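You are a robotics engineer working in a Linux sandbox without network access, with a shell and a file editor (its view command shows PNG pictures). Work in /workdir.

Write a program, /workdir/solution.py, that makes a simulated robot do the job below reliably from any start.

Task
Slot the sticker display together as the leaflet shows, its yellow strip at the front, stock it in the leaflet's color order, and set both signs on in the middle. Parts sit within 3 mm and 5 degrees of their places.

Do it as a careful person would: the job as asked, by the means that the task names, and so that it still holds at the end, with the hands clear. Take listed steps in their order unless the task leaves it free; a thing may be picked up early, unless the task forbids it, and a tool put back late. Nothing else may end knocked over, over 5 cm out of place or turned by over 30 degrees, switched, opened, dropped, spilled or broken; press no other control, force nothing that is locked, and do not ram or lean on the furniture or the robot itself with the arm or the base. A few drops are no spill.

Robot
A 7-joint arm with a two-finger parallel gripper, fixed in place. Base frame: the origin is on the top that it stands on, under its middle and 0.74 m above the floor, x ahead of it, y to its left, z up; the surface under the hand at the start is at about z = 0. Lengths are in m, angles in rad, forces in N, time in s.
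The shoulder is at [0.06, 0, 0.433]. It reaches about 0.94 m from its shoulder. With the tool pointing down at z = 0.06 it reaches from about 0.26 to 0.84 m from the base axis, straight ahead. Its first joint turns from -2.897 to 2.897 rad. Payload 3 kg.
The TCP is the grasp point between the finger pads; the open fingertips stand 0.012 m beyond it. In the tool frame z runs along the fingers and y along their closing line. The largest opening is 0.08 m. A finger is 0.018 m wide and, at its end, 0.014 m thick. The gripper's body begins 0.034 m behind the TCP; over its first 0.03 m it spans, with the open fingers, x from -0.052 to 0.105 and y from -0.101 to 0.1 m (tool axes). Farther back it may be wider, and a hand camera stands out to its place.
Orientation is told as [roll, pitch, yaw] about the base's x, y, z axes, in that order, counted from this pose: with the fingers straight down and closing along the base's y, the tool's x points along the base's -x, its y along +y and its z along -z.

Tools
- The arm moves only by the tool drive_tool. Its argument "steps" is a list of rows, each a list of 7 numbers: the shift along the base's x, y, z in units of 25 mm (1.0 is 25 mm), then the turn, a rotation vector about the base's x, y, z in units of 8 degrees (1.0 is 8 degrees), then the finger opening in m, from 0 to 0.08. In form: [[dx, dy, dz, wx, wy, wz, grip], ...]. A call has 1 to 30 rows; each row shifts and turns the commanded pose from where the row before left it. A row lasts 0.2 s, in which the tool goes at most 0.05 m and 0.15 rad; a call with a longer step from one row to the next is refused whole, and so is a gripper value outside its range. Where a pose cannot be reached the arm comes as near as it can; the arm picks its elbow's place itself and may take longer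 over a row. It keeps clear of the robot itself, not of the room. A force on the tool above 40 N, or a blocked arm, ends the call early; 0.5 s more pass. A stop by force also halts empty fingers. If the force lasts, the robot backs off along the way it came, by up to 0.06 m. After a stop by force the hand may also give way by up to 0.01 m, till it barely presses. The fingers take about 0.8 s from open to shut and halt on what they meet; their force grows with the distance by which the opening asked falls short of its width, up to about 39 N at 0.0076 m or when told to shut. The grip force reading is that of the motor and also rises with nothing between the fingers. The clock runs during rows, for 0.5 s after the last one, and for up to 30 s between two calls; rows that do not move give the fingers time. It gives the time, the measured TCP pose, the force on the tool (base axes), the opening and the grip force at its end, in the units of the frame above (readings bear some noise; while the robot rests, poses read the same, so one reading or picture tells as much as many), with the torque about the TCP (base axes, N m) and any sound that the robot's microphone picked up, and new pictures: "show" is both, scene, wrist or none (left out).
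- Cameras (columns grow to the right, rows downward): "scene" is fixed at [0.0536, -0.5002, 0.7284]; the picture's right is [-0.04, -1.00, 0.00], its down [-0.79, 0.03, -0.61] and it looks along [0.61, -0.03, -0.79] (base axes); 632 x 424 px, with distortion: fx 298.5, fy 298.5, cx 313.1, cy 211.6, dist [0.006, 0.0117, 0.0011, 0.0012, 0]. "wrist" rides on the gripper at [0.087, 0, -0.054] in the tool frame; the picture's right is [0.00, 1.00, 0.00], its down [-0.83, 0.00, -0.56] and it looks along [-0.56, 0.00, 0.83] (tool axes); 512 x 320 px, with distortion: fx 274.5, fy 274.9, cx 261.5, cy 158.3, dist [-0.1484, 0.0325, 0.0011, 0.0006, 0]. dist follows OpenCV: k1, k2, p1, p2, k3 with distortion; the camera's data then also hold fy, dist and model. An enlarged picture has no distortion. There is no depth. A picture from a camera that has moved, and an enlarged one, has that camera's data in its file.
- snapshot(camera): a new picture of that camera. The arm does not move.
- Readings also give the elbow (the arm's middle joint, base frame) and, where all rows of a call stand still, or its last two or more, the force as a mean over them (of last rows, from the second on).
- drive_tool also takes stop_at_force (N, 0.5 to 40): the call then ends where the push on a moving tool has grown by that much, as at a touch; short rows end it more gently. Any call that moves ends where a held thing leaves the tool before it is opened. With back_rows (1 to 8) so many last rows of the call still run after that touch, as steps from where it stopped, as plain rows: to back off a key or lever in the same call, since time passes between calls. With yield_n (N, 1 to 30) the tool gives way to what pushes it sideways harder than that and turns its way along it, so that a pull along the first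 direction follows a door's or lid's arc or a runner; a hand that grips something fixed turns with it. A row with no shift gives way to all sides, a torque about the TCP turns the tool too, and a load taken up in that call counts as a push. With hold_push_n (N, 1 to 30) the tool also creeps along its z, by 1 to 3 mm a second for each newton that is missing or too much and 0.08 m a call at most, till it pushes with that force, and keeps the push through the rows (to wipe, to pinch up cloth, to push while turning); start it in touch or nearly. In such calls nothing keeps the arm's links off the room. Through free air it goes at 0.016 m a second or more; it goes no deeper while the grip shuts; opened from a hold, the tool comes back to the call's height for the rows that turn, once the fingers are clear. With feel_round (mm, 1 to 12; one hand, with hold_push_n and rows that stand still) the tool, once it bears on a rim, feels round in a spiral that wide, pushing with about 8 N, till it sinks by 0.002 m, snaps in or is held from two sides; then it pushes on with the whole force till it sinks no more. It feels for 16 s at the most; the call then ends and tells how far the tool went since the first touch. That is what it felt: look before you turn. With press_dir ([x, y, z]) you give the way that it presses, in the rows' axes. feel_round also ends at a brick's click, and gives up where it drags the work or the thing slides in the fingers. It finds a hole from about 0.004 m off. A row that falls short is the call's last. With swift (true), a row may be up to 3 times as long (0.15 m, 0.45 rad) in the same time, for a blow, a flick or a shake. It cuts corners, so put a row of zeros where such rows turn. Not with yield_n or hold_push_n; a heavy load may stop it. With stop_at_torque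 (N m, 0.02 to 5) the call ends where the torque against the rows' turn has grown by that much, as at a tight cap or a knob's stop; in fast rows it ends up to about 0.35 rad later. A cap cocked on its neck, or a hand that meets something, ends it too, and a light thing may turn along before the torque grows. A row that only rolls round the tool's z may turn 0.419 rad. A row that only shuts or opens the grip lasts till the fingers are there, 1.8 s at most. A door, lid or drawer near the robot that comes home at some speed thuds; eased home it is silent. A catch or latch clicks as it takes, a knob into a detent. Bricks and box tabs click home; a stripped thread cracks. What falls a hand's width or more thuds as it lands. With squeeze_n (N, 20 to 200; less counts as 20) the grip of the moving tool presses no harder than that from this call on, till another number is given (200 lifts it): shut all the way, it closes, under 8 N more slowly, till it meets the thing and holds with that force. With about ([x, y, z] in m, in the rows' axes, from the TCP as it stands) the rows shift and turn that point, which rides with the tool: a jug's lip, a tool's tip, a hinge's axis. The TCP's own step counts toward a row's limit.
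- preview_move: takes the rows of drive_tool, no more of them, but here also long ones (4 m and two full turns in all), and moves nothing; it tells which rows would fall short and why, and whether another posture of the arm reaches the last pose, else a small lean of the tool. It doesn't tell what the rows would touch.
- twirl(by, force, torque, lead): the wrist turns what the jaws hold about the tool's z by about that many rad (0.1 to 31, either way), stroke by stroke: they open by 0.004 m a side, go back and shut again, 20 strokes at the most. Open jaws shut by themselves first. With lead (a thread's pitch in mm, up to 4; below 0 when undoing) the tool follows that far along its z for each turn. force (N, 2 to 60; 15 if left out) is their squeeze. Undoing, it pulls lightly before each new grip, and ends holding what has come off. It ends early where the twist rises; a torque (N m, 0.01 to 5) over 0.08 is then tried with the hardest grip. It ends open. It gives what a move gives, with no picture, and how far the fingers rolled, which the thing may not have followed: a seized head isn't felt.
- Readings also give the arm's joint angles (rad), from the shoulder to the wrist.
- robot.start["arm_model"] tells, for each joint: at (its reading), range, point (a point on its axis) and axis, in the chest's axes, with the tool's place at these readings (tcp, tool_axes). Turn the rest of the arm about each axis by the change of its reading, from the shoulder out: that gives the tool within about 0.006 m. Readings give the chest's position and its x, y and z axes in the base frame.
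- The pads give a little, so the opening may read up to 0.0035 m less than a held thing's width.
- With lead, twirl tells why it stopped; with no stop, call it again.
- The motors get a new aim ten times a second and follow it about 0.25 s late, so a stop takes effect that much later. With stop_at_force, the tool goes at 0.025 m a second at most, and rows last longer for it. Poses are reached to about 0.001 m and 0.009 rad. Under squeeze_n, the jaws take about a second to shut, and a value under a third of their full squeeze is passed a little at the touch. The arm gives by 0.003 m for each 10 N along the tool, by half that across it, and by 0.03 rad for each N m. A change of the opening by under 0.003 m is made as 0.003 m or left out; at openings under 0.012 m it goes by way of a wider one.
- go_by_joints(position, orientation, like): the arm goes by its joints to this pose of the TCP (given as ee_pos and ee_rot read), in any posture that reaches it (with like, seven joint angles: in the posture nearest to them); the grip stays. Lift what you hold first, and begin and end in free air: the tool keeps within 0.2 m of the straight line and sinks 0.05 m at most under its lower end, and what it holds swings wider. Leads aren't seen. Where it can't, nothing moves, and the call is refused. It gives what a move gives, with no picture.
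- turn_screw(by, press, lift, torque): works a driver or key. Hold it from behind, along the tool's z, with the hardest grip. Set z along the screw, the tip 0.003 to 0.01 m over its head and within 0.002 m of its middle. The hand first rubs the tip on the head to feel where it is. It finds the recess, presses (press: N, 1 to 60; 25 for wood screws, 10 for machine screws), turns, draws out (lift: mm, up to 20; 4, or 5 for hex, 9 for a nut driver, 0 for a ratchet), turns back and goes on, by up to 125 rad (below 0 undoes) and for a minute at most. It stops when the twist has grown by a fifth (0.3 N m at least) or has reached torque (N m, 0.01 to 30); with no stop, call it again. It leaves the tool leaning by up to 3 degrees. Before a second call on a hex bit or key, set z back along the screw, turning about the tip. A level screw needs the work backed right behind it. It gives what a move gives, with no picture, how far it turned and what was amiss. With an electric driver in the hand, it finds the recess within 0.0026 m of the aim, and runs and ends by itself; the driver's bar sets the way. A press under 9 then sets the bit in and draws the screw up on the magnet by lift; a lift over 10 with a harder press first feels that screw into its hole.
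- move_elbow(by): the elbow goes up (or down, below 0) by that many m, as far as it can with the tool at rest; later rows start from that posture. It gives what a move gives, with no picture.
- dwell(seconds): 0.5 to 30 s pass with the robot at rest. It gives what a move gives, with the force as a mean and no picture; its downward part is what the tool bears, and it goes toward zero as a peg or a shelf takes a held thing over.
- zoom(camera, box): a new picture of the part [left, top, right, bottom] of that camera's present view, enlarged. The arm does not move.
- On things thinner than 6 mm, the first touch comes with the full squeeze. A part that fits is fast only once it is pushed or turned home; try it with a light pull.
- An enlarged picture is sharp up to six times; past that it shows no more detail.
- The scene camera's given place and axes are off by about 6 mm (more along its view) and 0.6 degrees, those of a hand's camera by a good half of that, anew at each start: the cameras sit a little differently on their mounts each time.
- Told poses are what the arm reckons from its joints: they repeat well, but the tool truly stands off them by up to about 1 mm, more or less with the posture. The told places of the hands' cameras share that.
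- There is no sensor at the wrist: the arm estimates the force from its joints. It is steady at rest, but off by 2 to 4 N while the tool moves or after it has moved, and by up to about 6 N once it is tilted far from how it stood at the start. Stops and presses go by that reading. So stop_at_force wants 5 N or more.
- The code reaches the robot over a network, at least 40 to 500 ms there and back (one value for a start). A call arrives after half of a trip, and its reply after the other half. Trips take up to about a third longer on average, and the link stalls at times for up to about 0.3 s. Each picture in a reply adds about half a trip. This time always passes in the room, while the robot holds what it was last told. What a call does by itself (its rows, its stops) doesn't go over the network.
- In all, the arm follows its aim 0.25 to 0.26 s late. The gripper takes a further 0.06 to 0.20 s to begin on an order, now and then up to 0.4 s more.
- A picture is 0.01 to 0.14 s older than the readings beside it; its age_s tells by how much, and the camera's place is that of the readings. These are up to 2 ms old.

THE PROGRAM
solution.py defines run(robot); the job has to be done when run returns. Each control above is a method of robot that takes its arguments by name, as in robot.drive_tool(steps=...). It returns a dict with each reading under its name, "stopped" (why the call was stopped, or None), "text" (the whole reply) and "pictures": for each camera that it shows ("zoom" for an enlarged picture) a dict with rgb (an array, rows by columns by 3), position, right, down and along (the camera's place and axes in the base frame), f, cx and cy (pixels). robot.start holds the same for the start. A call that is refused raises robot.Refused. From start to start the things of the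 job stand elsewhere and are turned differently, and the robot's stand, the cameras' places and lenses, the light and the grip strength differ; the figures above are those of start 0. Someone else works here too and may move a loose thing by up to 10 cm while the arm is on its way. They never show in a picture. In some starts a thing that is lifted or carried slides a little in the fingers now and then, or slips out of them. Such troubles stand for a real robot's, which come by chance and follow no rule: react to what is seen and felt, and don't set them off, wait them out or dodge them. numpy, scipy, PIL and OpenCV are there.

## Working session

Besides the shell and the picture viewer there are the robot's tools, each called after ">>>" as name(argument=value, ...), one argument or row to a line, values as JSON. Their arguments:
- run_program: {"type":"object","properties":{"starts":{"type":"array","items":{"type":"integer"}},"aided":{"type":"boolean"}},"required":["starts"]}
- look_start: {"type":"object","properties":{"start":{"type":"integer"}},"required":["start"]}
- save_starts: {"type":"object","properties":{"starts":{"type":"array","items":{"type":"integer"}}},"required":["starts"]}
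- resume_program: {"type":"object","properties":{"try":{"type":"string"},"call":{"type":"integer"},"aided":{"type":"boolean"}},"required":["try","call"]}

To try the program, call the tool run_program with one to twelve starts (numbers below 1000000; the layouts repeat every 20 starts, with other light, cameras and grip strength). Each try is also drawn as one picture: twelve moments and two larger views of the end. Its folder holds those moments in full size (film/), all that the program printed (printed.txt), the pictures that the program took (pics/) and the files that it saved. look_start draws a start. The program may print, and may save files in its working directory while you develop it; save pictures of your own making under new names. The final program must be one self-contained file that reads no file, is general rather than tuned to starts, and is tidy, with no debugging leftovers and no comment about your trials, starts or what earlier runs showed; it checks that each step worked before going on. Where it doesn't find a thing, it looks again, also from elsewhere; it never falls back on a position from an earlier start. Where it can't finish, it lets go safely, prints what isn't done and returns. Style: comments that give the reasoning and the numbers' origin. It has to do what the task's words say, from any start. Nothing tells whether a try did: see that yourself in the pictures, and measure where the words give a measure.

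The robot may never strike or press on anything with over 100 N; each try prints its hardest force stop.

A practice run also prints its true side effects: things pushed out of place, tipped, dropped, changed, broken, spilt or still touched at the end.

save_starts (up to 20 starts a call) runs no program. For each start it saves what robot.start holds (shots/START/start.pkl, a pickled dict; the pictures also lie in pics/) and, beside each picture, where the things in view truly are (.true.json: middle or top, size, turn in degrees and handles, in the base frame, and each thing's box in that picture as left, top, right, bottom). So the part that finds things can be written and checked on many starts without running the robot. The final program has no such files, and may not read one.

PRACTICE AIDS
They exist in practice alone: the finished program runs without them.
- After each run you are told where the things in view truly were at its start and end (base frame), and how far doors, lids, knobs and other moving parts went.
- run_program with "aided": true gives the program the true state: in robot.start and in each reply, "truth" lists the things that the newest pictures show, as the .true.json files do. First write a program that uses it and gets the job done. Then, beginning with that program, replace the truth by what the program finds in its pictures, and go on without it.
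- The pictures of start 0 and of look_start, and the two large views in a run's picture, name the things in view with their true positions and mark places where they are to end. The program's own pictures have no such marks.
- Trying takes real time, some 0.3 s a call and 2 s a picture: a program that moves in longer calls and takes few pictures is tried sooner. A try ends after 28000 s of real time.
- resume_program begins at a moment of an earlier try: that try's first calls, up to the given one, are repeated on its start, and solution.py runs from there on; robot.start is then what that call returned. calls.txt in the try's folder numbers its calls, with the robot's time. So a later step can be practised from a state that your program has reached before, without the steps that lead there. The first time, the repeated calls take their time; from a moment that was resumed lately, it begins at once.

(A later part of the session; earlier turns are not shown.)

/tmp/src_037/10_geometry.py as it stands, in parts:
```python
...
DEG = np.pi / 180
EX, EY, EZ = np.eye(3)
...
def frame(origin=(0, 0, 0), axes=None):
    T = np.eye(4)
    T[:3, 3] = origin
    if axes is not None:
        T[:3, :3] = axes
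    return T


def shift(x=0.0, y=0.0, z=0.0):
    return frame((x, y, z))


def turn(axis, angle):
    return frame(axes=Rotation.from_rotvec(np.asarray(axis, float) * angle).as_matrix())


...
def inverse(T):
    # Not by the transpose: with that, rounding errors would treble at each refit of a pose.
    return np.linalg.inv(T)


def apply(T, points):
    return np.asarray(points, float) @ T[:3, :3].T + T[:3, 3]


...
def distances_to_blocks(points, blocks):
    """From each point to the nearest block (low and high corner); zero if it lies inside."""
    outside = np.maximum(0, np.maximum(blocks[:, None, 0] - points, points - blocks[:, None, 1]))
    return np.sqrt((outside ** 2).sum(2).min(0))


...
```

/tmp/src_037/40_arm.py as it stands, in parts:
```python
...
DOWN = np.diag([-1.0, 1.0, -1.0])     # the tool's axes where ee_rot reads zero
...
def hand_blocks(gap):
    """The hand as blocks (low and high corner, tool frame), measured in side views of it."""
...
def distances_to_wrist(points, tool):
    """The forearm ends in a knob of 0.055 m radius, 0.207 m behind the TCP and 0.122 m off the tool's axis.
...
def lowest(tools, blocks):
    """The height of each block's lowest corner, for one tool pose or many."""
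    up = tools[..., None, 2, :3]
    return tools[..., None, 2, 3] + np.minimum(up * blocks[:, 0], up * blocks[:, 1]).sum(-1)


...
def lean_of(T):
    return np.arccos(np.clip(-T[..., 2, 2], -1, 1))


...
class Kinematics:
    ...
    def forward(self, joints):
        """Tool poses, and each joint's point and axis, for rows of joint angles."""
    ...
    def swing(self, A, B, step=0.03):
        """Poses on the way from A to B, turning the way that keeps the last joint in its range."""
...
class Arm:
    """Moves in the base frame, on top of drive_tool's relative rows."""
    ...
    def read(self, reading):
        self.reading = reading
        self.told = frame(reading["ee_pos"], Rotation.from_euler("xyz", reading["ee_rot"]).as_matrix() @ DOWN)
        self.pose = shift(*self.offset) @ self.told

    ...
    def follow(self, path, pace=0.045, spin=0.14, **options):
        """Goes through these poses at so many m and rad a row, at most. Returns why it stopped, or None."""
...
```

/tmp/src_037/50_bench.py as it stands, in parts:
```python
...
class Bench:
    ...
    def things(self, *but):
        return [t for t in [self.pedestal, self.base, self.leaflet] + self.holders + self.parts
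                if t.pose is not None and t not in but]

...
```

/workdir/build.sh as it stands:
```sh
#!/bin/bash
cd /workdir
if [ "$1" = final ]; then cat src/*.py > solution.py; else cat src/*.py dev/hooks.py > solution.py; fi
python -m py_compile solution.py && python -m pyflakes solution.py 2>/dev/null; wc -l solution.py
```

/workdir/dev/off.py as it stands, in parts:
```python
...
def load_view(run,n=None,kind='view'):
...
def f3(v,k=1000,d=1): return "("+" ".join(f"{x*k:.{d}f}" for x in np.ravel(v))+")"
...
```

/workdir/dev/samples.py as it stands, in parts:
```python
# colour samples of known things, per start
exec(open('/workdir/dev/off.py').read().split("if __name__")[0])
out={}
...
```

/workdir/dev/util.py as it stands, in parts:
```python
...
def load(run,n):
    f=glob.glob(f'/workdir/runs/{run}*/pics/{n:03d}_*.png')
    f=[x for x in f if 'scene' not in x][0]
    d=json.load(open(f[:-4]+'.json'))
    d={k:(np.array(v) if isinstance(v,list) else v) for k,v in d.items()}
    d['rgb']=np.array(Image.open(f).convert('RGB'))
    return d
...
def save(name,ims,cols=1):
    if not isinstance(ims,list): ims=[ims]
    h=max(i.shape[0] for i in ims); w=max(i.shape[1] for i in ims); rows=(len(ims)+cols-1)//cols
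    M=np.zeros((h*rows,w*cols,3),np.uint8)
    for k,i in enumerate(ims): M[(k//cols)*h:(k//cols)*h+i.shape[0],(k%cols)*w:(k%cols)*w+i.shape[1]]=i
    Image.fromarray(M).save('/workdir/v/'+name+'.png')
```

```bash
cd /workdir && sed -n '/RIGHT SIDE/,$p' runs/044_start192/log.txt | cut -c1-220 | head -24; cat src/55_plans.py; sed -n 1,200p dev/off.py
```

```text
[ 74  170s] RIGHT SIDE real 271 cpu 32 j3 -0.4
[ 78  174s]   last look 1.51 (-0.1 0.3 0.0)(-0.0 0.0 -0.1)  TRUE-est (0 0 0) tilt 0/0 yaw 0
[ 81  179s]   took right side (22 0 76) w 6 open 24 gap 6.0 lean 0 roll 0 price 3.14 r 0.38  TRUE-est (0 0 0) tilt 0/0 yaw 0
[ 82  180s] STOPPED stopped in row 4: the held thing left the tool; the commanded pose is now the measured one | time_s: 180.5 ee_pos: [0.3934, -0.0912, 0.1771] ee_rot: [0.031, -0.054, 2.36] contact_force: [0.0, 0.6, 1.2
[ 82  180s]   LOST right side
[ 82  180s] TROUBLE in move : it slipped out of the fingers
[ 82  180s]   RECOVER None
[ 84  182s] RIGHT SIDE real 283 cpu 33 j3 -0.5
[ 87  190s]   seek right side False False 
[ 94  214s]   STUDIED right side True [0.73, 1.77] at (-47 140 0) up [0.   0.96 0.28]  TRUE-est (1 -0 0) tilt 73/74 yaw 1
[ 94  214s]   plan right side cpu 0.5 None
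[ 94  214s] TROUBLE in approach : there is no way to grip the right side
[ 94  214s]   RECOVER None
[ 96  219s] RIGHT SIDE real 311 cpu 39 j3 0.9
[100  234s]   display False share 0.91 (-0.1 0.1 -0.4)(-0.0 0.0 -0.1)
[109  265s]   STUDIED right side True [1.02, 1.8] at (-47 140 0) up [0.01 0.96 0.28]  TRUE-est (1 -0 0) tilt 73/74 yaw 1
[109  265s]   plan right side cpu 0.5 None
[109  265s] TROUBLE in approach : there is no way to grip the right side
[109  265s]   RECOVER None
[111  269s] RIGHT SIDE real 346 cpu 43 j3 1.7
[114  280s]   unwound [-1.093, -0.354, 1.009, 2.217, 0.328, 1.145, -0.255] [-0.007, -0.182, 0.007, 2.229, 0.003, 1.093, 0.002]
[116  285s]   display False share 0.94 (-0.0 -0.0 -0.0)(-0.0 0.0 0.0)
[125  317s]   STUDIED right side True [0.71, 1.8] at (-47 140 0) up [0.01 0.96 0.28]  TRUE-est (1 -0 0) tilt 73/74 yaw 1
[125  317s]   plan right side cpu 0.6 None
# ----------------------------------------------------------------------------
# Planning: a chain of carries takes a part from stop to stop, till it is in its place
# ----------------------------------------------------------------------------

PICK, PUT = 0, 1
LEAST_ROOM = (0.0015, 0.0005)   # for the hand as it picks a part, and as it puts one: then the part guides it
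MOST_LEAN = 52 * DEG
CARRY_PRICE = 3.0               # on a scale where the hand's leaning by one radian costs 1

# A stop has a price for setting the part down there, and one for leaving it there. Its kind is "home" (the part's
# place in the display), "mat", "holder" (on end in one) or "dump" (on the mat, but tilted as it was found).
Stop = collections.namedtuple("Stop", "pose price end_price kind", defaults=["mat"])
# The hands are the tool poses and openings that the carry needs room for; blockers are the loose things in that room.
Carry = collections.namedtuple("Carry", "part grasp opening room stop price hands blockers")


class Chains:
    """The prices of picking and of putting a part, at each stop and with each grasp. Stop 0 is where it is.
    They start out hopeful, and only those on the cheapest chain are checked, over and over, till that one stands."""

    def __init__(self, bench, part, grasps, stops, loose):
        self.bench, self.part, self.kinematics = bench, part, bench.arm.chain
        self.stops = [Stop(part.pose, np.inf, np.inf)] + stops
        self.grasps, self.obstacles = grasps, Obstacles(bench.things(part))
        self.tolls = CARRY_PRICE * np.array([t.bother if t in loose else np.inf for t in self.obstacles.things])
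        poses, stop_prices, self.end_prices, kinds = map(np.array, zip(*self.stops))
        floors = np.minimum(lowest(poses, part.shape.bounds)[:, 0], bench.level)
        self.prices = np.stack([self.hopeful_prices(grasp, poses, floors) for grasp in self.grasps], -1)
        swivels = np.outer(kinds == "home", [grasp.interim for grasp in grasps])
        self.prices[PUT] += stop_prices[:, None] + 3 * CARRY_PRICE * swivels
        self.within_reach, self.checks, self.rooms = set(), {}, {}
        if part is bench.held:
            self.prices[PICK, 0], self.rooms[PICK, 0, 0] = 0, np.full(len(self.tolls), Obstacles.FAR)

    def hopeful_prices(self, grasp, poses, floors):
        """Leaning costs. So do a wrist near its stop, a long turn of it, and the likes of what has gone wrong."""
        tools = poses @ np.array([grasp.tool @ turn(EX, grasp.roll), grasp.tool])[:, None]
        lean, wrist = lean_of(tools), self.kinematics.wrist_turn(tools)
        prices = lean + 0.02 * (wrist - self.kinematics.middle[6]) ** 2
        prices[PICK] += CARRY_PRICE + grasp.cost
        prices[PICK, 0] += 0.05 * abs(wrist[PICK, 0] - self.kinematics.wrist_turn(self.bench.arm.pose))
        prices[PUT] += 0.05 * abs(wrist[PUT] - wrist[PICK, 0])
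        for mishap in self.bench.mishaps:       # alike means within 15 mm and 20 degrees
            prices += 1.5 * np.exp(-(((tools - mishap) / [0.5, 0.5, 0.5, 0.015]) ** 2).sum((-2, -1)))
        return np.where((lean < MOST_LEAN) & (lowest(tools, hand_blocks(grasp.gap)).min(-1) > floors), prices, np.inf)

    def tool(self, kind, s, g):
        return self.grasps[g].over(self.stops[s].pose) if kind == PICK else self.stops[s].pose @ self.grasps[g].tool

    def hands(self, kind, s, g):
        """The tool poses and openings on the way to a stop and from it, the lowest first."""
        grasp, tool = self.grasps[g], self.tool(kind, s, g)
        if kind == PICK:
            near = grasp.over(self.stops[s].pose, 0.02)
            way = [shift(z=grasp.feel) @ tool, between(tool, near, 0.5), near]
            return [(T, grasp.entry_gap) for T in way + self.bench.column(near, 0.08)]
        # Shut, the pads may overhang the part and land on the one beside it.
        off = grasp.leaving(self.stops[s].pose) @ tool
        return ([(T, grasp.gap) for T in [tool, off] + self.bench.column(off, 0.1)]
                + [(T, grasp.width - 0.002) for T in [tool] + self.bench.column(tool, 0.02)])

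    def check_reach(self, kind, s):
        """The first 15 mm up must go without a change of lean: the part may still be in its holder."""
        hopefuls = np.nonzero(np.isfinite(self.prices[kind, s]))[0]
        poses = [T for g in hopefuls for tool in [self.tool(kind, s, g)]
                 for T in (tool, shift(z=0.015) @ tool, self.kinematics.eased(shift(z=0.12) @ tool))]
        self.prices[kind, s, hopefuls[~self.kinematics.solve(poses)[1].reshape(-1, 3).all(1)]] = np.inf
        self.within_reach.add((kind, s))

    def check(self, kind, s, g):
        """Raises a price to the true one. It pauses at each rise, as the link may then be of no more interest."""
        if (kind, s) not in self.within_reach:
            self.check_reach(kind, s)
        hands, rooms = self.hands(kind, s, g), np.full(len(self.tolls), Obstacles.FAR)
        if np.isinf(self.prices[kind, s, g]) or self.bench.headroom(*hands[0]) < LEAST_ROOM[PUT]:
            self.prices[kind, s, g] = np.inf
            yield True
        for tool, gap in hands:
            clear = rooms >= LEAST_ROOM[kind]
            rooms = np.minimum(rooms, self.obstacles.from_hand(tool, gap))
            if toll := self.tolls[clear & (rooms < LEAST_ROOM[kind])].sum():
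                self.prices[kind, s, g] += toll
                yield True
        # Tight room costs, and so does an arm that is folded to its limit.
        self.prices[kind, s, g] += (max(0, (1, 0.5)[kind] - rooms[rooms >= LEAST_ROOM[kind]].min() / 0.008)
                                    + 5 * apart(hands[0][0], self.kinematics.eased(hands[0][0]))[1])
        self.rooms[kind, s, g] = rooms

    def cheapest(self):
        """The picks and puts of the cheapest chain of up to four carries, by the prices so far."""
        to_go = self.end_prices
        for _ in range(4):
            onward = self.prices[PUT] + to_go[:, None]
            totals = self.prices[PICK] + onward.min(0)
            to_go, before = np.minimum(to_go, totals.min(1)), to_go
            if (to_go == before).all():
                break
        chain, s = [], 0
        while to_go[s] < self.end_prices[s]:
            g = totals[s].argmin()
            chain += [(PICK, s, g), (PUT, s := onward[:, g].argmin(), g)]
        return chain

    def first_carry(self):
        """The first carry of the cheapest chain that stands the checks; or None."""
        for _ in range(4000):       # some twenty seconds' worth
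            chain = self.cheapest()
            unchecked = [link for link in chain if link not in self.rooms]
            if not unchecked:
                return self.carry(*chain[:2]) if chain else None
            for link in unchecked:
                if next(self.checks.setdefault(link, self.check(*link)), False):
                    break
        return None

    def carry(self, pick, put):
        grasp, tool = self.grasps[pick[2]], self.tool(*pick)
        # Room to spare goes into a wider opening, unless that takes a finger down to the floor.
        room = self.rooms[pick].min()
        spare = min(room - 0.002, self.bench.headroom(tool, grasp.entry_gap) / (abs(tool[2, 1]) + 0.01))
        blocked = (self.rooms[pick] < LEAST_ROOM[PICK]) | (self.rooms[put] < LEAST_ROOM[PUT])
        return Carry(self.part, grasp, min(OPEN, grasp.entry_gap + np.clip(spare, 0, 0.012)), room, self.stops[put[1]],
                     self.prices[pick] + self.prices[put], self.hands(*pick) + self.hands(*put),
                     list(itertools.compress(self.obstacles.things, blocked)))


# offline helpers: load solution + a saved view as a Job
import sys, os, pickle, glob, time
sys.path.insert(0,'/workdir/dev')
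exec(''.join(open(f).read() for f in sorted(glob.glob('/workdir/src/*.py'))))
from util import save
class FakeRobot:
    def __init__(s,start): s.start=start
_h=open('/workdir/dev/hooks.py').read(); exec(_h[_h.index('def _restore'):_h.index('def _dump')])
def load_view(run,n=None,kind='view'):
    d0=glob.glob(f'/workdir/runs/{run}')[0]
    f=sorted(glob.glob(d0+'/view*.pkl'))[-1] if n is None else f'{d0}/{kind}{n:03d}.pkl'
    d=pickle.load(open(f,'rb'))
    st=d0+'/start.pkl'
    job=Job(FakeRobot(pickle.load(open(st if os.path.exists(st) else f"/workdir/shots/{int(d0.split('start')[-1])%20}/start.pkl",'rb'))))
    _restore(job,d); H=d['hand']
    job.arm.read(dict(job.arm.reading,finger_gap=d['gap'])); job.arm.pose=job.arm.aim=H; job.truth=d['truth']
    if 'rgb' not in d: return job,None
    T=d['told']
    view=View(dict(rgb=d['rgb'],position=T[:3,3],right=T[:3,0],down=T[:3,1],along=T[:3,2],f=d['f'],cx=d['centre'][0],cy=d['centre'][1]),job.camera if kind=='view' else Camera(),Thing('hand',fingers_shape(round(d['gap']/MM*2)/2),H))
    return job,view
def draw(view,things,scale=2):
    im=np.clip(view.rgb,0,255).astype(np.uint8); im=cv2.resize(im,None,fx=scale,fy=scale,interpolation=cv2.INTER_CUBIC)
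    for t in things:
        P,sl,off=edge_offsets(view,t,[o for o in things if o is not t],2)
        for q,o in zip((view.project(P)+.5)*scale-.5,off): cv2.circle(im,tuple(int(x) for x in np.round(q)),0,(0,255,0) if abs(o)<0.8 else (255,0,255),-1)
    return np.ascontiguousarray(im[::-1,::-1])
def dry_run(job,verbose=True,only=None):
    for w in job.sequence if only is None else [job.by[only]]:
        for k in range(12):
            if w.placed: break
            t=time.time(); c=job.next_carry(w)
            if not c:
                print('   FAIL',w.name,'r %.2f'%np.linalg.norm(w.middle[:2]),f3(apply(inverse(job.base.pose),w.middle),d=0),'t %.1f'%(time.time()-t)); w.pose=job.places(w)[0]; w.placed=True; break
            part,last,goal=c.part,c.stop.kind=='home',c.stop.pose
            l=lean_of(c.grasp.over(part.pose))/DEG
            if verbose or not last or c.price>4.5 or time.time()-t>2: print('  ',w.name,'|',part.name if part is not w else '','' if last else c.stop.kind.upper()+f3(apply(inverse(job.base.pose),goal[:3,3]),d=0)+str(goal[2,:3].round(1)),f3(c.grasp.tool[:3,3],d=0),'w %.0f'%(c.grasp.width*1000),'lean %.0f %.0f'%(l,lean_of(goal@c.grasp.tool)/DEG),'roll %.0f'%(c.grasp.roll/DEG),'price %.2f open %.0f t %.1f'%(c.price-3,c.opening*1000,time.time()-t))
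            if not part.carrier and not part.holder:
                cells=np.argwhere(np.isfinite(job.bare.votes)); job.bare.votes[tuple(cells[np.linalg.norm(job.bare.points(cells)-part.middle*[1,1,0],axis=1)<0.045].T)]=1
            part.pose=goal; part.placed=last; part.shut_in=False
        else: print('   LOOP',w.name)
def f3(v,k=1000,d=1): return "("+" ".join(f"{x*k:.{d}f}" for x in np.ravel(v))+")"
def six(T):
    s=untwist(T); return f3(s[:3])+f3(s[3:],1/DEG)
if __name__=='__main__':
    # off.py run scale cols n n n : overlays with the poses known at the next saved view
    run,scale,cols=sys.argv[1],int(sys.argv[2]),int(sys.argv[3]); ims=[]
    for n in sys.argv[4:]:
        job,view=load_view(run,int(n)); ims.append(draw(view,job.things(),scale) if scale>1 else np.ascontiguousarray(view.rgb.astype(np.uint8)[::-1,::-1]))
        cv2.putText(ims[-1],n,(4,14),0,0.5,(255,0,255),1)
    save('a',ims,cols)
```

```bash
cd /workdir && ls runs/044_start192/view*.pkl | tr '\n' ' ' | sed 's#runs/044_start192/##g'; echo; ls runs/044_start189/view*.pkl | tr '\n' ' ' | sed 's#runs/044_start189/##g'; python3 - <<'E'
exec(open('/workdir/dev/off.py').read().split("if __name__")[0])
ims=[]
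for run,ns in (('044_start192',None),('044_start189',None)):
    fs=sorted(glob.glob(f'/workdir/runs/{run}/view*.pkl')); n=[int(f[-7:-4]) for f in fs]
    sel=[k for k in n if (86<=k<=95 if '192' in run else k in (102,107,109,112))][:4]
    for k in sel:
        job,view=load_view(run,k); im=cv2.resize(np.ascontiguousarray(view.rgb.astype(np.uint8)[::-1,::-1]),(400,250)); cv2.putText(im,f'{run[-3:]} {k}',(4,14),0,0.5,(255,0,255),1); ims.append(im)
save('a',ims,4)
E
cat src/20_kit.py
```

```text
view003.pkl view006.pkl view008.pkl view013.pkl view015.pkl view017.pkl view019.pkl view021.pkl view023.pkl view025.pkl view028.pkl view030.pkl view032.pkl view036.pkl view038.pkl view042.pkl view044.pkl view046.pkl view048.pkl view052.pkl view054.pkl view058.pkl view060.pkl view062.pkl view067.pkl view071.pkl view074.pkl view076.pkl view078.pkl view087.pkl view089.pkl view091.pkl view094.pkl view100.pkl view103.pkl view105.pkl view109.pkl view116.pkl view119.pkl view121.pkl view125.pkl view132.pkl view135.pkl view137.pkl view141.pkl view148.pkl view151.pkl view153.pkl view157.pkl 
view003.pkl view006.pkl view008.pkl view010.pkl view012.pkl view014.pkl view016.pkl view018.pkl view020.pkl view022.pkl view025.pkl view027.pkl view029.pkl view033.pkl view038.pkl view042.pkl view044.pkl view048.pkl view050.pkl view052.pkl view056.pkl view063.pkl view065.pkl view067.pkl view070.pkl view073.pkl view075.pkl view079.pkl view081.pkl view086.pkl view088.pkl view092.pkl view094.pkl view100.pkl view102.pkl view107.pkl view109.pkl view112.pkl view114.pkl view116.pkl view121.pkl view123.pkl view126.pkl view128.pkl view130.pkl view135.pkl view137.pkl view140.pkl view142.pkl view144.pkl # ----------------------------------------------------------------------------
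# The kit. All sizes (mm) were measured in enlarged pictures of its parts.
# A part's frame sits under its middle, x along it, z up. The display's frame sits on the
# middle of the base's top, x to the right and y to the back as seen from the yellow strip.
# ----------------------------------------------------------------------------

# Brown is sought before orange, as it passes for orange more easily than the other way round.
BOX_COLOURS = ("red", "brown", "orange", "yellow", "green", "teal", "blue", "purple", "pink")
MAT_HEIGHT = 9
BASE_HEIGHT = 18
SIDE_X = 74.55                                # the two slots
SLOT_DEPTH = 8
PEG_Y = (-2.5, 22.0)                          # low step, high step
PEG_HEIGHT = 9
RAIL_Y = (-36.75, -12.25, 12.25, 36.75)       # the sides' notches; the last takes the back panel
RISE = 24                                     # from one tier to the next
BOX_PITCH = 47


def base_shape():
    shape = Shape("wood", 9.0).block((-100, -68, -BASE_HEIGHT), (100, 68, 0))
    for x in (-SIDE_X, SIDE_X):
        shape.mark(oblong((x, 0, 0), 7.3, 101.1), EZ, "", -1)
    shape.mark(oblong((0, -59.55, 0.4), 150.1, 10.9), EZ, "", -1)
    return shape.mark(oblong((0, -59.55, 0.4), 146.9, 7.8), EZ, "yellow", 1)


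def step_shape(height, holes_only=False):
    ends = (-70.75, -11.85, 0), (70.75, 11.85, height)
    shape = Shape("wood").solid(corners_of(*ends)) if holes_only else Shape("wood").block(*ends)
    for x in (-45, 45):
        shape.mark(circle((x, 0, 0), 3.5), -EZ, "", -1).mark(circle((x, 0, height), 3.5), EZ, "", -1)
    return shape


def side_shape():
    upper = []
    for tier, x in enumerate(RAIL_Y):
        top, floor = 30 + RISE * tier, 19 + RISE * tier if tier < 3 else 79
        upper += [(x - 8, top)] if tier else [(-50, top - 3), (-47, top)]
        upper += [(x - 4.4, top), (x - 2.9, top - 1.5), (x - 2.9, floor), (x + 2.9, floor), (x + 2.9, top - 1.5)]
    upper += [(x + 4.4, top), (46, top), (50, top - 4)]
    return Shape("mint").plate([(-50, 2), (-48, 0), (48, 0), (50, 2)], upper, 6)


def rail_shape(height):
    half = [(69.6, 0), (71.1, 1.5), (71.1, height / 2), (77.9, height / 2), (77.9, 1.5), (79.4, 0),
            (86.5, 0), (89.5, 3)]
    upper = [(-89.5, height - 3), (-86.5, height), (86.5, height), (89.5, height - 3)]
    return Shape("white").plate([(-x, z) for x, z in half[::-1]] + half, upper, 5)


def holder_shape(length):
    """The two bars between which a side or a rail stands on the mat."""
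    shape = Shape("wood").solid(corners_of((-length / 2, 3.4, 0), (length / 2, 10, 10)))
    return shape.solid(corners_of((-length / 2, -10, 0), (length / 2, -3.4, 10)))


def box_shape(colour):
    shape = Shape(colour).block((-23, -8.5, 0), (23, 8.5, 64))
    for normal in (EY, -EY):
        # The white ring lies nearer the top, so it tells which end is up.
        shape.mark(circle(8.5 * normal + 41 * EZ, 17.5, EX, EZ), normal, "white", 1)
        shape.mark(circle(8.5 * normal + 41 * EZ, 11.5, EX, EZ), normal, "")
        shape.mark(oblong(8.5 * normal + 12 * EZ, 38, 8, EX, EZ), normal, "")
    return shape


def sign_shape(colour, leg, width, height, picture):
    """A board 3 mm thick on a forked foot."""
    shape = Shape(colour, width / 36).block((-width / 2, -1.5, leg + 3), (width / 2, 1.5, height))
    shape.prism([(-4.1, 0), (-2.9, 0), (-2.9, leg), (2.9, leg), (2.9, 0), (4.1, 0), (4.1, leg + 3), (-4.1, leg + 3)],
                -15, 15, 0)
    for y0, y1, z0 in ((-4.1, -2.9, 0), (2.9, 4.1, 0), (-2.9, 2.9, leg)):
        shape.solid(corners_of((-15, y0, z0), (15, y1, leg + 3)))
    for normal in (EY, -EY):
        shape.mark(oblong(1.5 * normal + picture[0] * EZ, *picture[1:], EX, EZ), normal, "")
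    return shape


PLAN_MIDDLE = np.array([151, 0, 44.7])    # the leaflet's view from above: where it is, and its scale
PLAN_SCALE = 0.45


def leaflet_shape():
    """An A3 sheet, with twelve drawings in three rows; it is read from its -y side."""
    shape = Shape("white", 36.0).block((-210, 0, 0), (210, 3, 297))
    for x, z in itertools.product((-151, -50, 50, 151), (45, 131, 217)):
        shape.mark(oblong((x, 0, z), 70, 54, EX, EZ), -EY, "")
    shape.mark(oblong(PLAN_MIDDLE, 200 * PLAN_SCALE, 136 * PLAN_SCALE, EX, EZ), -EY, "wood", -1)
    return shape.mark(oblong(PLAN_MIDDLE, 179 * PLAN_SCALE, 84 * PLAN_SCALE, EX, EZ), -EY, "")


def mat_shape():
    return Shape("mat", 100.0).block((-380, -180, -1), (380, 180, 0))


def table_shape():
    """The wood round the mat, in the mat's frame."""
    shape = Shape("wood", 1e5)
    for side in (-1, 1):
        shape.solid(corners_of((side * 378, -2000, -2), (side * 2000, 2000, -1)))
        shape.solid(corners_of((-2000, side * 178, -2), (2000, side * 2000, -1)))
    return shape


def pedestal_shape():
    """The robot's own slab and column, in the base frame."""
    shape = Shape("black", 25.0).solid(corners_of((-215, -135, 0), (150, 225, 103)))
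    return shape.solid(corners_of((-110, -90, 103), (130, 90, 300)))
```

View /workdir/v/a.png

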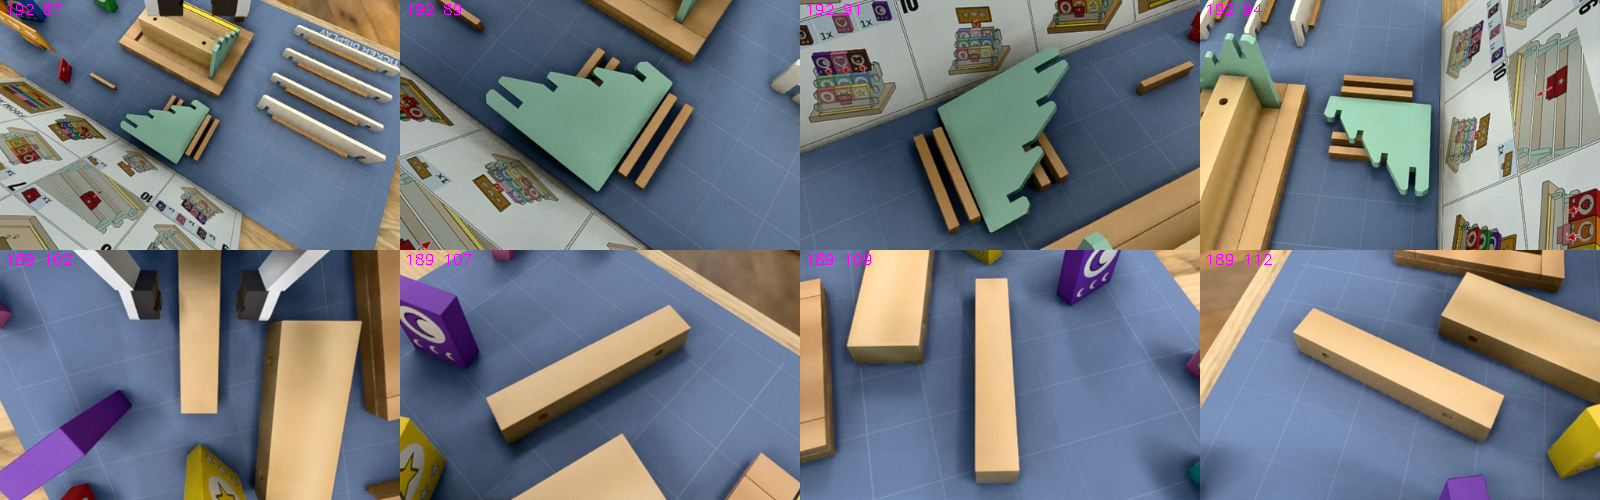

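```bash
cd /workdir && cat src/10_geometry.py | sed -n 1,277p | grep -n "^def \|^class \|    def " ; python3 - <<'E'
exec(open('/workdir/dev/off.py').read().split("if __name__")[0])
job,view=load_view('044_start189',102)
T=frame([0.7336,-0.0143,0.0368],Rotation.from_euler('xyz',[0.0,0.78,-1.046]).as_matrix()@DOWN)
B=hand_blocks(0.0406)
print('lowest',(lowest(T,B)*1000).round(1),'level',job.level)
for t in job.things():
    P=apply(inverse(T),apply(t.pose,t.shape.skin))
    d=[distances_to_blocks(P,B[i:i+1]).min() for i in range(len(B))]
    if min(d)<0.03: print(t.name,(np.array(d)*1000).round(0), 'wrist %.0f'%(distances_to_wrist(apply(t.pose,t.shape.skin),T).min()*1000), f3(P[np.argmin(distances_to_blocks(P,B[8:]))]))
print(job.arm.chain.forward(np.array([[-0.22, 1.475, 0.086, 0.7, 0.476, 1.531, 0.696]]))[1].round(3))
print(job.arm.chain.low,job.arm.chain.high)
E
ls runs/044_start189/film
```

```text
29:def frame(origin=(0, 0, 0), axes=None):
37:def shift(x=0.0, y=0.0, z=0.0):
41:def turn(axis, angle):
45:def twist(six):
54:def untwist(T):
58:def inverse(T):
63:def apply(T, points):
67:def unit(v):
72:def heading(v):
76:def levelled(T, z):
81:def apart(A, B):
87:def between(A, B, share):
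94:def corners_of(low, high):
98:def distances_to_blocks(points, blocks):
104:def scatter(count, dimensions):
112:class Shape:
120:    def __init__(self, colour, speck_area=4.0):
133:    def edge(self, a, b, normal, other, bright=(0, 0, 0)):
141:    def within(outline, normal, points):
146:    def face(self, outline, normal):
158:    def solid(self, vertices):
174:    def prism(self, outline, low, high, axis):
192:    def block(self, low, high):
196:    def plate(self, lower, upper, thickness):
206:    def mark(self, outline, normal, colour, brightness=0):
219:    def colours(self):
223:    def probes(self):
227:    def corners(self):
231:    def bounds(self):
236:    def size(self):
240:    def middle(self):
244:class Probes:
248:    def __init__(self, shape):
260:    def cover(self, eyes, pick=slice(None)):
268:def oblong(centre, length, width, u=EX, v=EY):
273:def circle(centre, radius, u=EX, v=EY, count=20):
lowest [ 21.9  34.   37.6  40.4  21.9  34.   37.6  40.4  44.1  56.2  38.6 123.7
 107.7  69.2] level 0.008670918232142895
base [126. 131. 132. 131.  73.  68.  64.  60.  18.  32.  59. 138. 125.  84.] wrist 117 (-35.2 -107.1 -20.6)
low step [ 9. 15. 17. 19.  8. 14. 17. 18. 12. 24.  9. 91. 75. 59.] wrist 106 (-53.1 -12.2 -46.3)
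high step [ 71.  79.  82.  83.  15.  21.  24.  28.  45.  71.  74.  98.  95. 116.] wrist 163 (5.2 -98.3 11.4)
teal box [ 99.  94.  88.  78. 148. 151. 152. 148.  16.  11.  70. 137. 121.  63.] wrist 56 (-23.9 115.1 -74.1)
[[[ 0.06  -0.     0.433]
  [ 0.06  -0.     0.433]
  [ 0.367 -0.069  0.463]
  [ 0.376 -0.064  0.381]
  [ 0.734 -0.127  0.232]
  [ 0.734 -0.127  0.232]
  [ 0.769 -0.075  0.108]]]
[-2.86234 -1.72788 -2.86234  0.10472 -2.86234 -0.57596 -3.64774] [2.86234 1.72788 2.86234 3.03687 2.86234 3.12414 2.07694]
00_0s.png
01_25s.png
02_50s.png
03_88s.png
04_107s.png
05_129s.png
06_168s.png
07_208s.png
08_249s.png
09_298s.png
10_374s.png
11_432s.png
```

```bash
cd /workdir && cat src/10_geometry.py src/20_kit.py src/40_arm.py > solution.py && cat >> solution.py <<'E'
def run(robot):
    arm=Arm(robot)
    B=frame((0.555,-0.131,0.027),turn(EZ,45*DEG)[:3,:3])
    arm.grip=0.02
    def pose(lean,x,y,z):
        # the hand's body lies toward the base's -x from the TCP; housing (-x of the tool) down
        zt=np.array([np.sin(lean*DEG),0,-np.cos(lean*DEG)]); xt=np.array([np.cos(lean*DEG),0,np.sin(lean*DEG)])
        return B@frame((x,y,z),np.transpose([xt,np.cross(zt,xt),zt]))
    first=True
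    for lean,x,y in ((45,0.125,-0.03),(45,0.150,-0.03),(45,0.16,-0.03),(45,0.168,-0.03),(45,0.176,-0.03),(52,0.14,-0.03),(40,0.14,-0.03),(45,0.14,-0.09),(45,0.14,-0.105),(45,0.14,-0.12)):
        up=pose(lean,x,y,0.05)
        if first:
            hi=shift(z=0.2)@up
            arm.follow(arm.chain.swing(arm.pose,hi)); first=False
        arm.follow([up]); arm.follow([pose(lean,x,y,0.016)],pace=0.01,stop_at_force=8)
        s=arm.follow([pose(lean,x,y,-0.012)],pace=0.0008,stop_at_force=6)
        T=inverse(B)@arm.pose
        print(lean,x,y,'tcp',(T[:3,3]*1000).round(1),'lean %.1f'%(lean_of(T)/DEG),bool(s),np.round(arm.reading['contact_force'],1),'tip %.1f'%(lowest(T,hand_blocks(0.02))[0]*1000+18),'edge in tool',(apply(inverse(T),(0.1,y,0))*1000).round(1))
        arm.follow([up])
E
python3 -c "import solution"; grep -n "display base\|display board" runs/041_start170/printed.txt | head -2; cat shots/6/*wrist*.true.json 2>/dev/null | head -0; python3 - <<'E'
import json,glob
for s in range(20):
    for f in glob.glob(f'/workdir/shots/{s}/**/*scene*.true.json',recursive=True):
        L=json.load(open(f)); L=L if isinstance(L,list) else L['things']
        import numpy as np
        b=[t for t in L if 'base' in t['name']]
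        if not b: continue
        c=np.array(b[0].get('centre',b[0].get('top'))); yaw=np.radians(b[0]['yaw']); R=np.array([[np.cos(yaw),np.sin(yaw)],[-np.sin(yaw),np.cos(yaw)]])
        near=[(t['name'],(R@(np.array(t.get('centre',t.get('top')))-c)[:2]*1000).round().tolist()) for t in L if 'box' in t['name'] or 'sign' in t['name']]
        near=[n for n in near if 0<n[1][0]<230 and n[1][1]<90]
        print(s,c.round(3),b[0]['yaw'],near)
E
```

```text
(no output)
```

```bash
cd /workdir && ls shots | head -30 | tr '\n' ' '; ls -R shots/6 | head; python3 - <<'E'
exec(open('/workdir/dev/off.py').read().split("if __name__")[0])
for d in sorted(glob.glob('/workdir/runs/044*')+glob.glob('/workdir/runs/038*')):
    n=int(sorted(glob.glob(d+'/state*.pkl'))[0][-7:-4]); job,_=load_view(os.path.basename(d),n,'state')
    near=[(p.name.split()[0],apply(inverse(job.base.pose),p.middle)[:2].round(2).tolist()) for p in job.parts if p.pose is not None]
    print(d[-3:],job.base.pose[:3,3].round(4),round(job.facing,1),[n for n in near if 0<n[1][0]<0.24 and n[1][1]<0.09])
E
```

```text
0 1 10 11 12 13 14 15 16 17 18 19 2 3 4 5 6 7 8 9 shots/6:
pics
start.pkl

shots/6/pics:
000_scene.json
000_scene.png
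000_scene.true.json
000_wrist.json
000_wrist.png
170 [ 0.5547 -0.1301  0.0272] 45.0 [('red', [0.1, -0.11]), ('purple', [0.15, -0.13])]
172 [ 0.5552 -0.1313  0.0269] 45.0 [('yellow', [0.19, -0.13]), ('green', [0.18, 0.01])]
173 [ 0.5566 -0.1303  0.0272] 45.0 [('yellow', [0.14, -0.02]), ('blue', [0.18, 0.08]), ('pink', [0.1, -0.15])]
174 [ 0.4996 -0.234   0.027 ] 0.1 [('brown', [0.08, -0.14]), ('blue', [0.13, -0.03]), ('pink', [0.18, -0.11])]
175 [0.5189 0.1859 0.0271] 44.8 [('red', [0.17, 0.07]), ('orange', [0.08, -0.14]), ('blue', [0.16, -0.07]), ('purple', [0.02, -0.12])]
176 [ 0.5539 -0.1317  0.0271] 45.0 [('blue', [0.05, -0.11]), ('purple', [0.11, -0.12])]
177 [ 0.4    -0.3854  0.0268] 0.1 [('red', [0.22, -0.12]), ('blue', [0.14, 0.08]), ('purple', [0.15, 0.02])]
178 [ 0.5554 -0.1297  0.0267] 45.0 [('brown', [0.17, -0.14]), ('purple', [0.06, -0.1])]
179 [ 0.5542 -0.1317  0.0268] 45.0 [('green', [0.04, -0.11]), ('blue', [0.08, -0.16]), ('purple', [0.19, 0.04])]
181 [ 0.6243 -0.0602  0.0268] 45.0 [('red', [0.14, 0.0]), ('brown', [0.05, -0.14]), ('orange', [0.17, -0.14]), ('green', [0.23, -0.12]), ('blue', [0.17, 0.08]), ('purple', [0.23, -0.05])]
187 [0.557  0.0111 0.0264] 45.1 [('red', [0.22, -0.13]), ('brown', [0.09, -0.16]), ('yellow', [0.23, -0.04]), ('pink', [0.16, -0.14])]
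190 [ 0.5542 -0.1301  0.0271] 45.0 [('red', [0.1, -0.11]), ('purple', [0.15, -0.13])]
182 [ 0.4999 -0.2853  0.0273] 0.0 [('brown', [0.13, 0.05]), ('yellow', [0.14, -0.15]), ('green', [0.04, -0.13]), ('blue', [0.17, -0.09])]
183 [ 0.5554 -0.1322  0.027 ] 44.9 [('orange', [0.11, -0.11]), ('yellow', [0.06, -0.14]), ('green', [0.01, -0.14])]
184 [ 0.5546 -0.1318  0.0266] 45.0 [('teal', [0.07, -0.12]), ('purple', [0.2, -0.0])]
185 [0.5553 0.0105 0.0278] 45.1 [('red', [0.1, -0.14])]
186 [ 0.556  -0.132   0.0272] 44.9 [('purple', [0.18, -0.02]), ('pink', [0.09, -0.1])]
188 [ 0.5554 -0.1309  0.027 ] 45.0 [('red', [0.06, -0.11]), ('blue', [0.07, -0.16]), ('pink', [0.23, -0.11])]
189 [ 0.5558 -0.1318  0.0267] 44.9 [('blue', [0.03, -0.12])]
191 [ 0.6256 -0.1321  0.0268] 45.0 [('orange', [0.15, -0.08]), ('yellow', [0.01, -0.12]), ('green', [0.22, -0.12]), ('teal', [0.08, -0.11]), ('blue', [0.15, 0.03])]
192 [ 0.5546 -0.1315  0.0269] 45.1 [('yellow', [0.19, -0.13]), ('green', [0.18, 0.01])]
193 [ 0.5548 -0.1303  0.0268] 45.0 [('yellow', [0.14, -0.02]), ('blue', [0.18, 0.08]), ('pink', [0.1, -0.15])]
194 [ 0.4989 -0.2344  0.0263] -0.1 [('brown', [0.08, -0.14]), ('blue', [0.13, -0.03]), ('pink', [0.18, -0.11])]
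195 [0.5211 0.1875 0.0269] 44.9 [('red', [0.17, 0.07]), ('orange', [0.08, -0.14]), ('blue', [0.16, -0.07]), ('purple', [0.02, -0.12])]
```

```bash
cd /workdir && python3 - <<'E'
s=open('solution.py').read()
a=s.index("    for lean,x,y in ((45,0.125"); b=s.index("\n",a)
s=s[:a]+"    for lean,x,y in ((45,0.135,0.008),(45,0.150,0.008),(45,0.158,0.008),(45,0.164,0.008),(45,0.170,0.008),(45,0.176,0.008),(52,0.14,0.008),(40,0.14,0.008),(58,0.14,0.008)):"+s[b:]
open('solution.py','w').write(s)
E
cp solution.py /tmp/housing.py
```

```text
(no output)
```

>>> run_program(
  starts=[9],
  aided=true,
)

```text
start 9: the program ran to its end; ended at 79 s after 37 calls; force stops 0; side effects: none; picture: runs/045_start9/film.png
truly, at the start (base frame, m): low step middle [0.304, -0.233, 0.021], turned 45.0 degrees; high step middle [0.262, -0.191, 0.033], turned 45.0 degrees; stepped side middle [0.38, -0.112, 0.06], turned 45.0 degrees; stepped side middle [0.426, -0.066, 0.06], turned 45.0 degrees; slotted rail middle [0.463, -0.393, 0.02], turned 45.0 degrees; slotted rail middle [0.424, -0.354, 0.02], turned 45.0 degrees; slotted rail middle [0.385, -0.315, 0.02], turned 45.0 degrees; back panel middle [0.346, -0.276, 0.032], turned 45.0 degrees; red sticker box middle [0.732, 0.182, 0.041], turned -44.0 degrees; orange sticker box middle [0.605, 0.19, 0.041], turned -170.0 degrees; yellow sticker box middle [0.657, 0.091, 0.041], turned 167.0 degrees; green sticker box middle [0.694, 0.223, 0.041], turned 47.0 degrees; teal sticker box middle [0.889, -0.016, 0.041], turned 156.0 degrees; blue sticker box middle [0.657, -0.192, 0.041], turned -136.0 degrees; purple sticker box middle [0.757, 0.094, 0.041], turned -114.0 degrees; pink sticker box middle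 [0.871, 0.059, 0.041], turned 166.0 degrees
truly, at the end (base frame, m): low step middle [0.304, -0.233, 0.021], turned 45.0 degrees; high step middle [0.262, -0.191, 0.033], turned 45.0 degrees; stepped side middle [0.38, -0.112, 0.06], turned 45.0 degrees; stepped side middle [0.426, -0.066, 0.06], turned 45.0 degrees; slotted rail middle [0.463, -0.393, 0.02], turned 45.0 degrees; slotted rail middle [0.424, -0.354, 0.02], turned 45.0 degrees; slotted rail middle [0.385, -0.315, 0.02], turned 45.0 degrees; back panel middle [0.346, -0.276, 0.032], turned 45.0 degrees; red sticker box middle [0.732, 0.182, 0.041], turned -44.0 degrees; orange sticker box middle [0.605, 0.189, 0.041], turned -170.0 degrees; yellow sticker box middle [0.657, 0.091, 0.041], turned 167.0 degrees; green sticker box middle [0.694, 0.223, 0.041], turned 47.0 degrees; teal sticker box middle [0.889, -0.016, 0.041], turned 156.0 degrees; purple sticker box middle [0.757, 0.094, 0.041], turned -114.0 degrees; pink sticker box middle [0.871, 0.059, 0.041], turned 166.0 degrees; large sign middle [0.626, 0.138, 0.054], turned 45.0 degrees
45 0.135 0.008 tcp [134.9   8.3   5.7] lean 44.9 True [-1.  -2.   3.7] tip 8.8 edge in tool [-28.7   0.4 -20.6]
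45 0.15 0.008 tcp [150.8   7.7   5.3] lean 44.6 True [2.3 0.  1.7] tip 8.4 edge in tool [-39.9  -0.2 -31.9]
45 0.158 0.008 tcp [158.    7.8   5.5] lean 44.7 True [-1.4  0.9  2.8] tip 8.7 edge in tool [-45.1   0.  -36.9]
45 0.164 0.008 tcp [164.4   7.7   5.5] lean 44.5 True [ 0.1 -1.1 -0.9] tip 8.6 edge in tool [-49.8  -0.3 -41.2]
45 0.17 0.008 tcp [171.8   7.6   2.2] lean 44.9 True [ 0.7 -0.1  1.3] tip 5.3 edge in tool [-52.4  -0.5 -49.1]
45 0.176 0.008 tcp [176.4   7.4  -2.1] lean 45.0 True [ 0.7 -1.6  1.2] tip 1.0 edge in tool [-52.6  -0.8 -55.5]
52 0.14 0.008 tcp [141.    7.6  11.6] lean 52.0 True [0.4 0.  2.2] tip 15.1 edge in tool [-34.4  -0.4 -25.2]
40 0.14 0.008 tcp [140.8   7.3  -1.9] lean 39.9 True [ 0.7 -0.3  3.5] tip 1.1 edge in tool [-30.1  -0.7 -27.6]
58 0.14 0.008 tcp [141.5   7.4  17.7] lean 57.8 True [ 1.2 -0.5  3.3] tip 21.7 edge in tool [-37.1  -0.7 -25.7]
```

```bash
cd /workdir && ./build.sh final
```

```text
2435 solution.py
```

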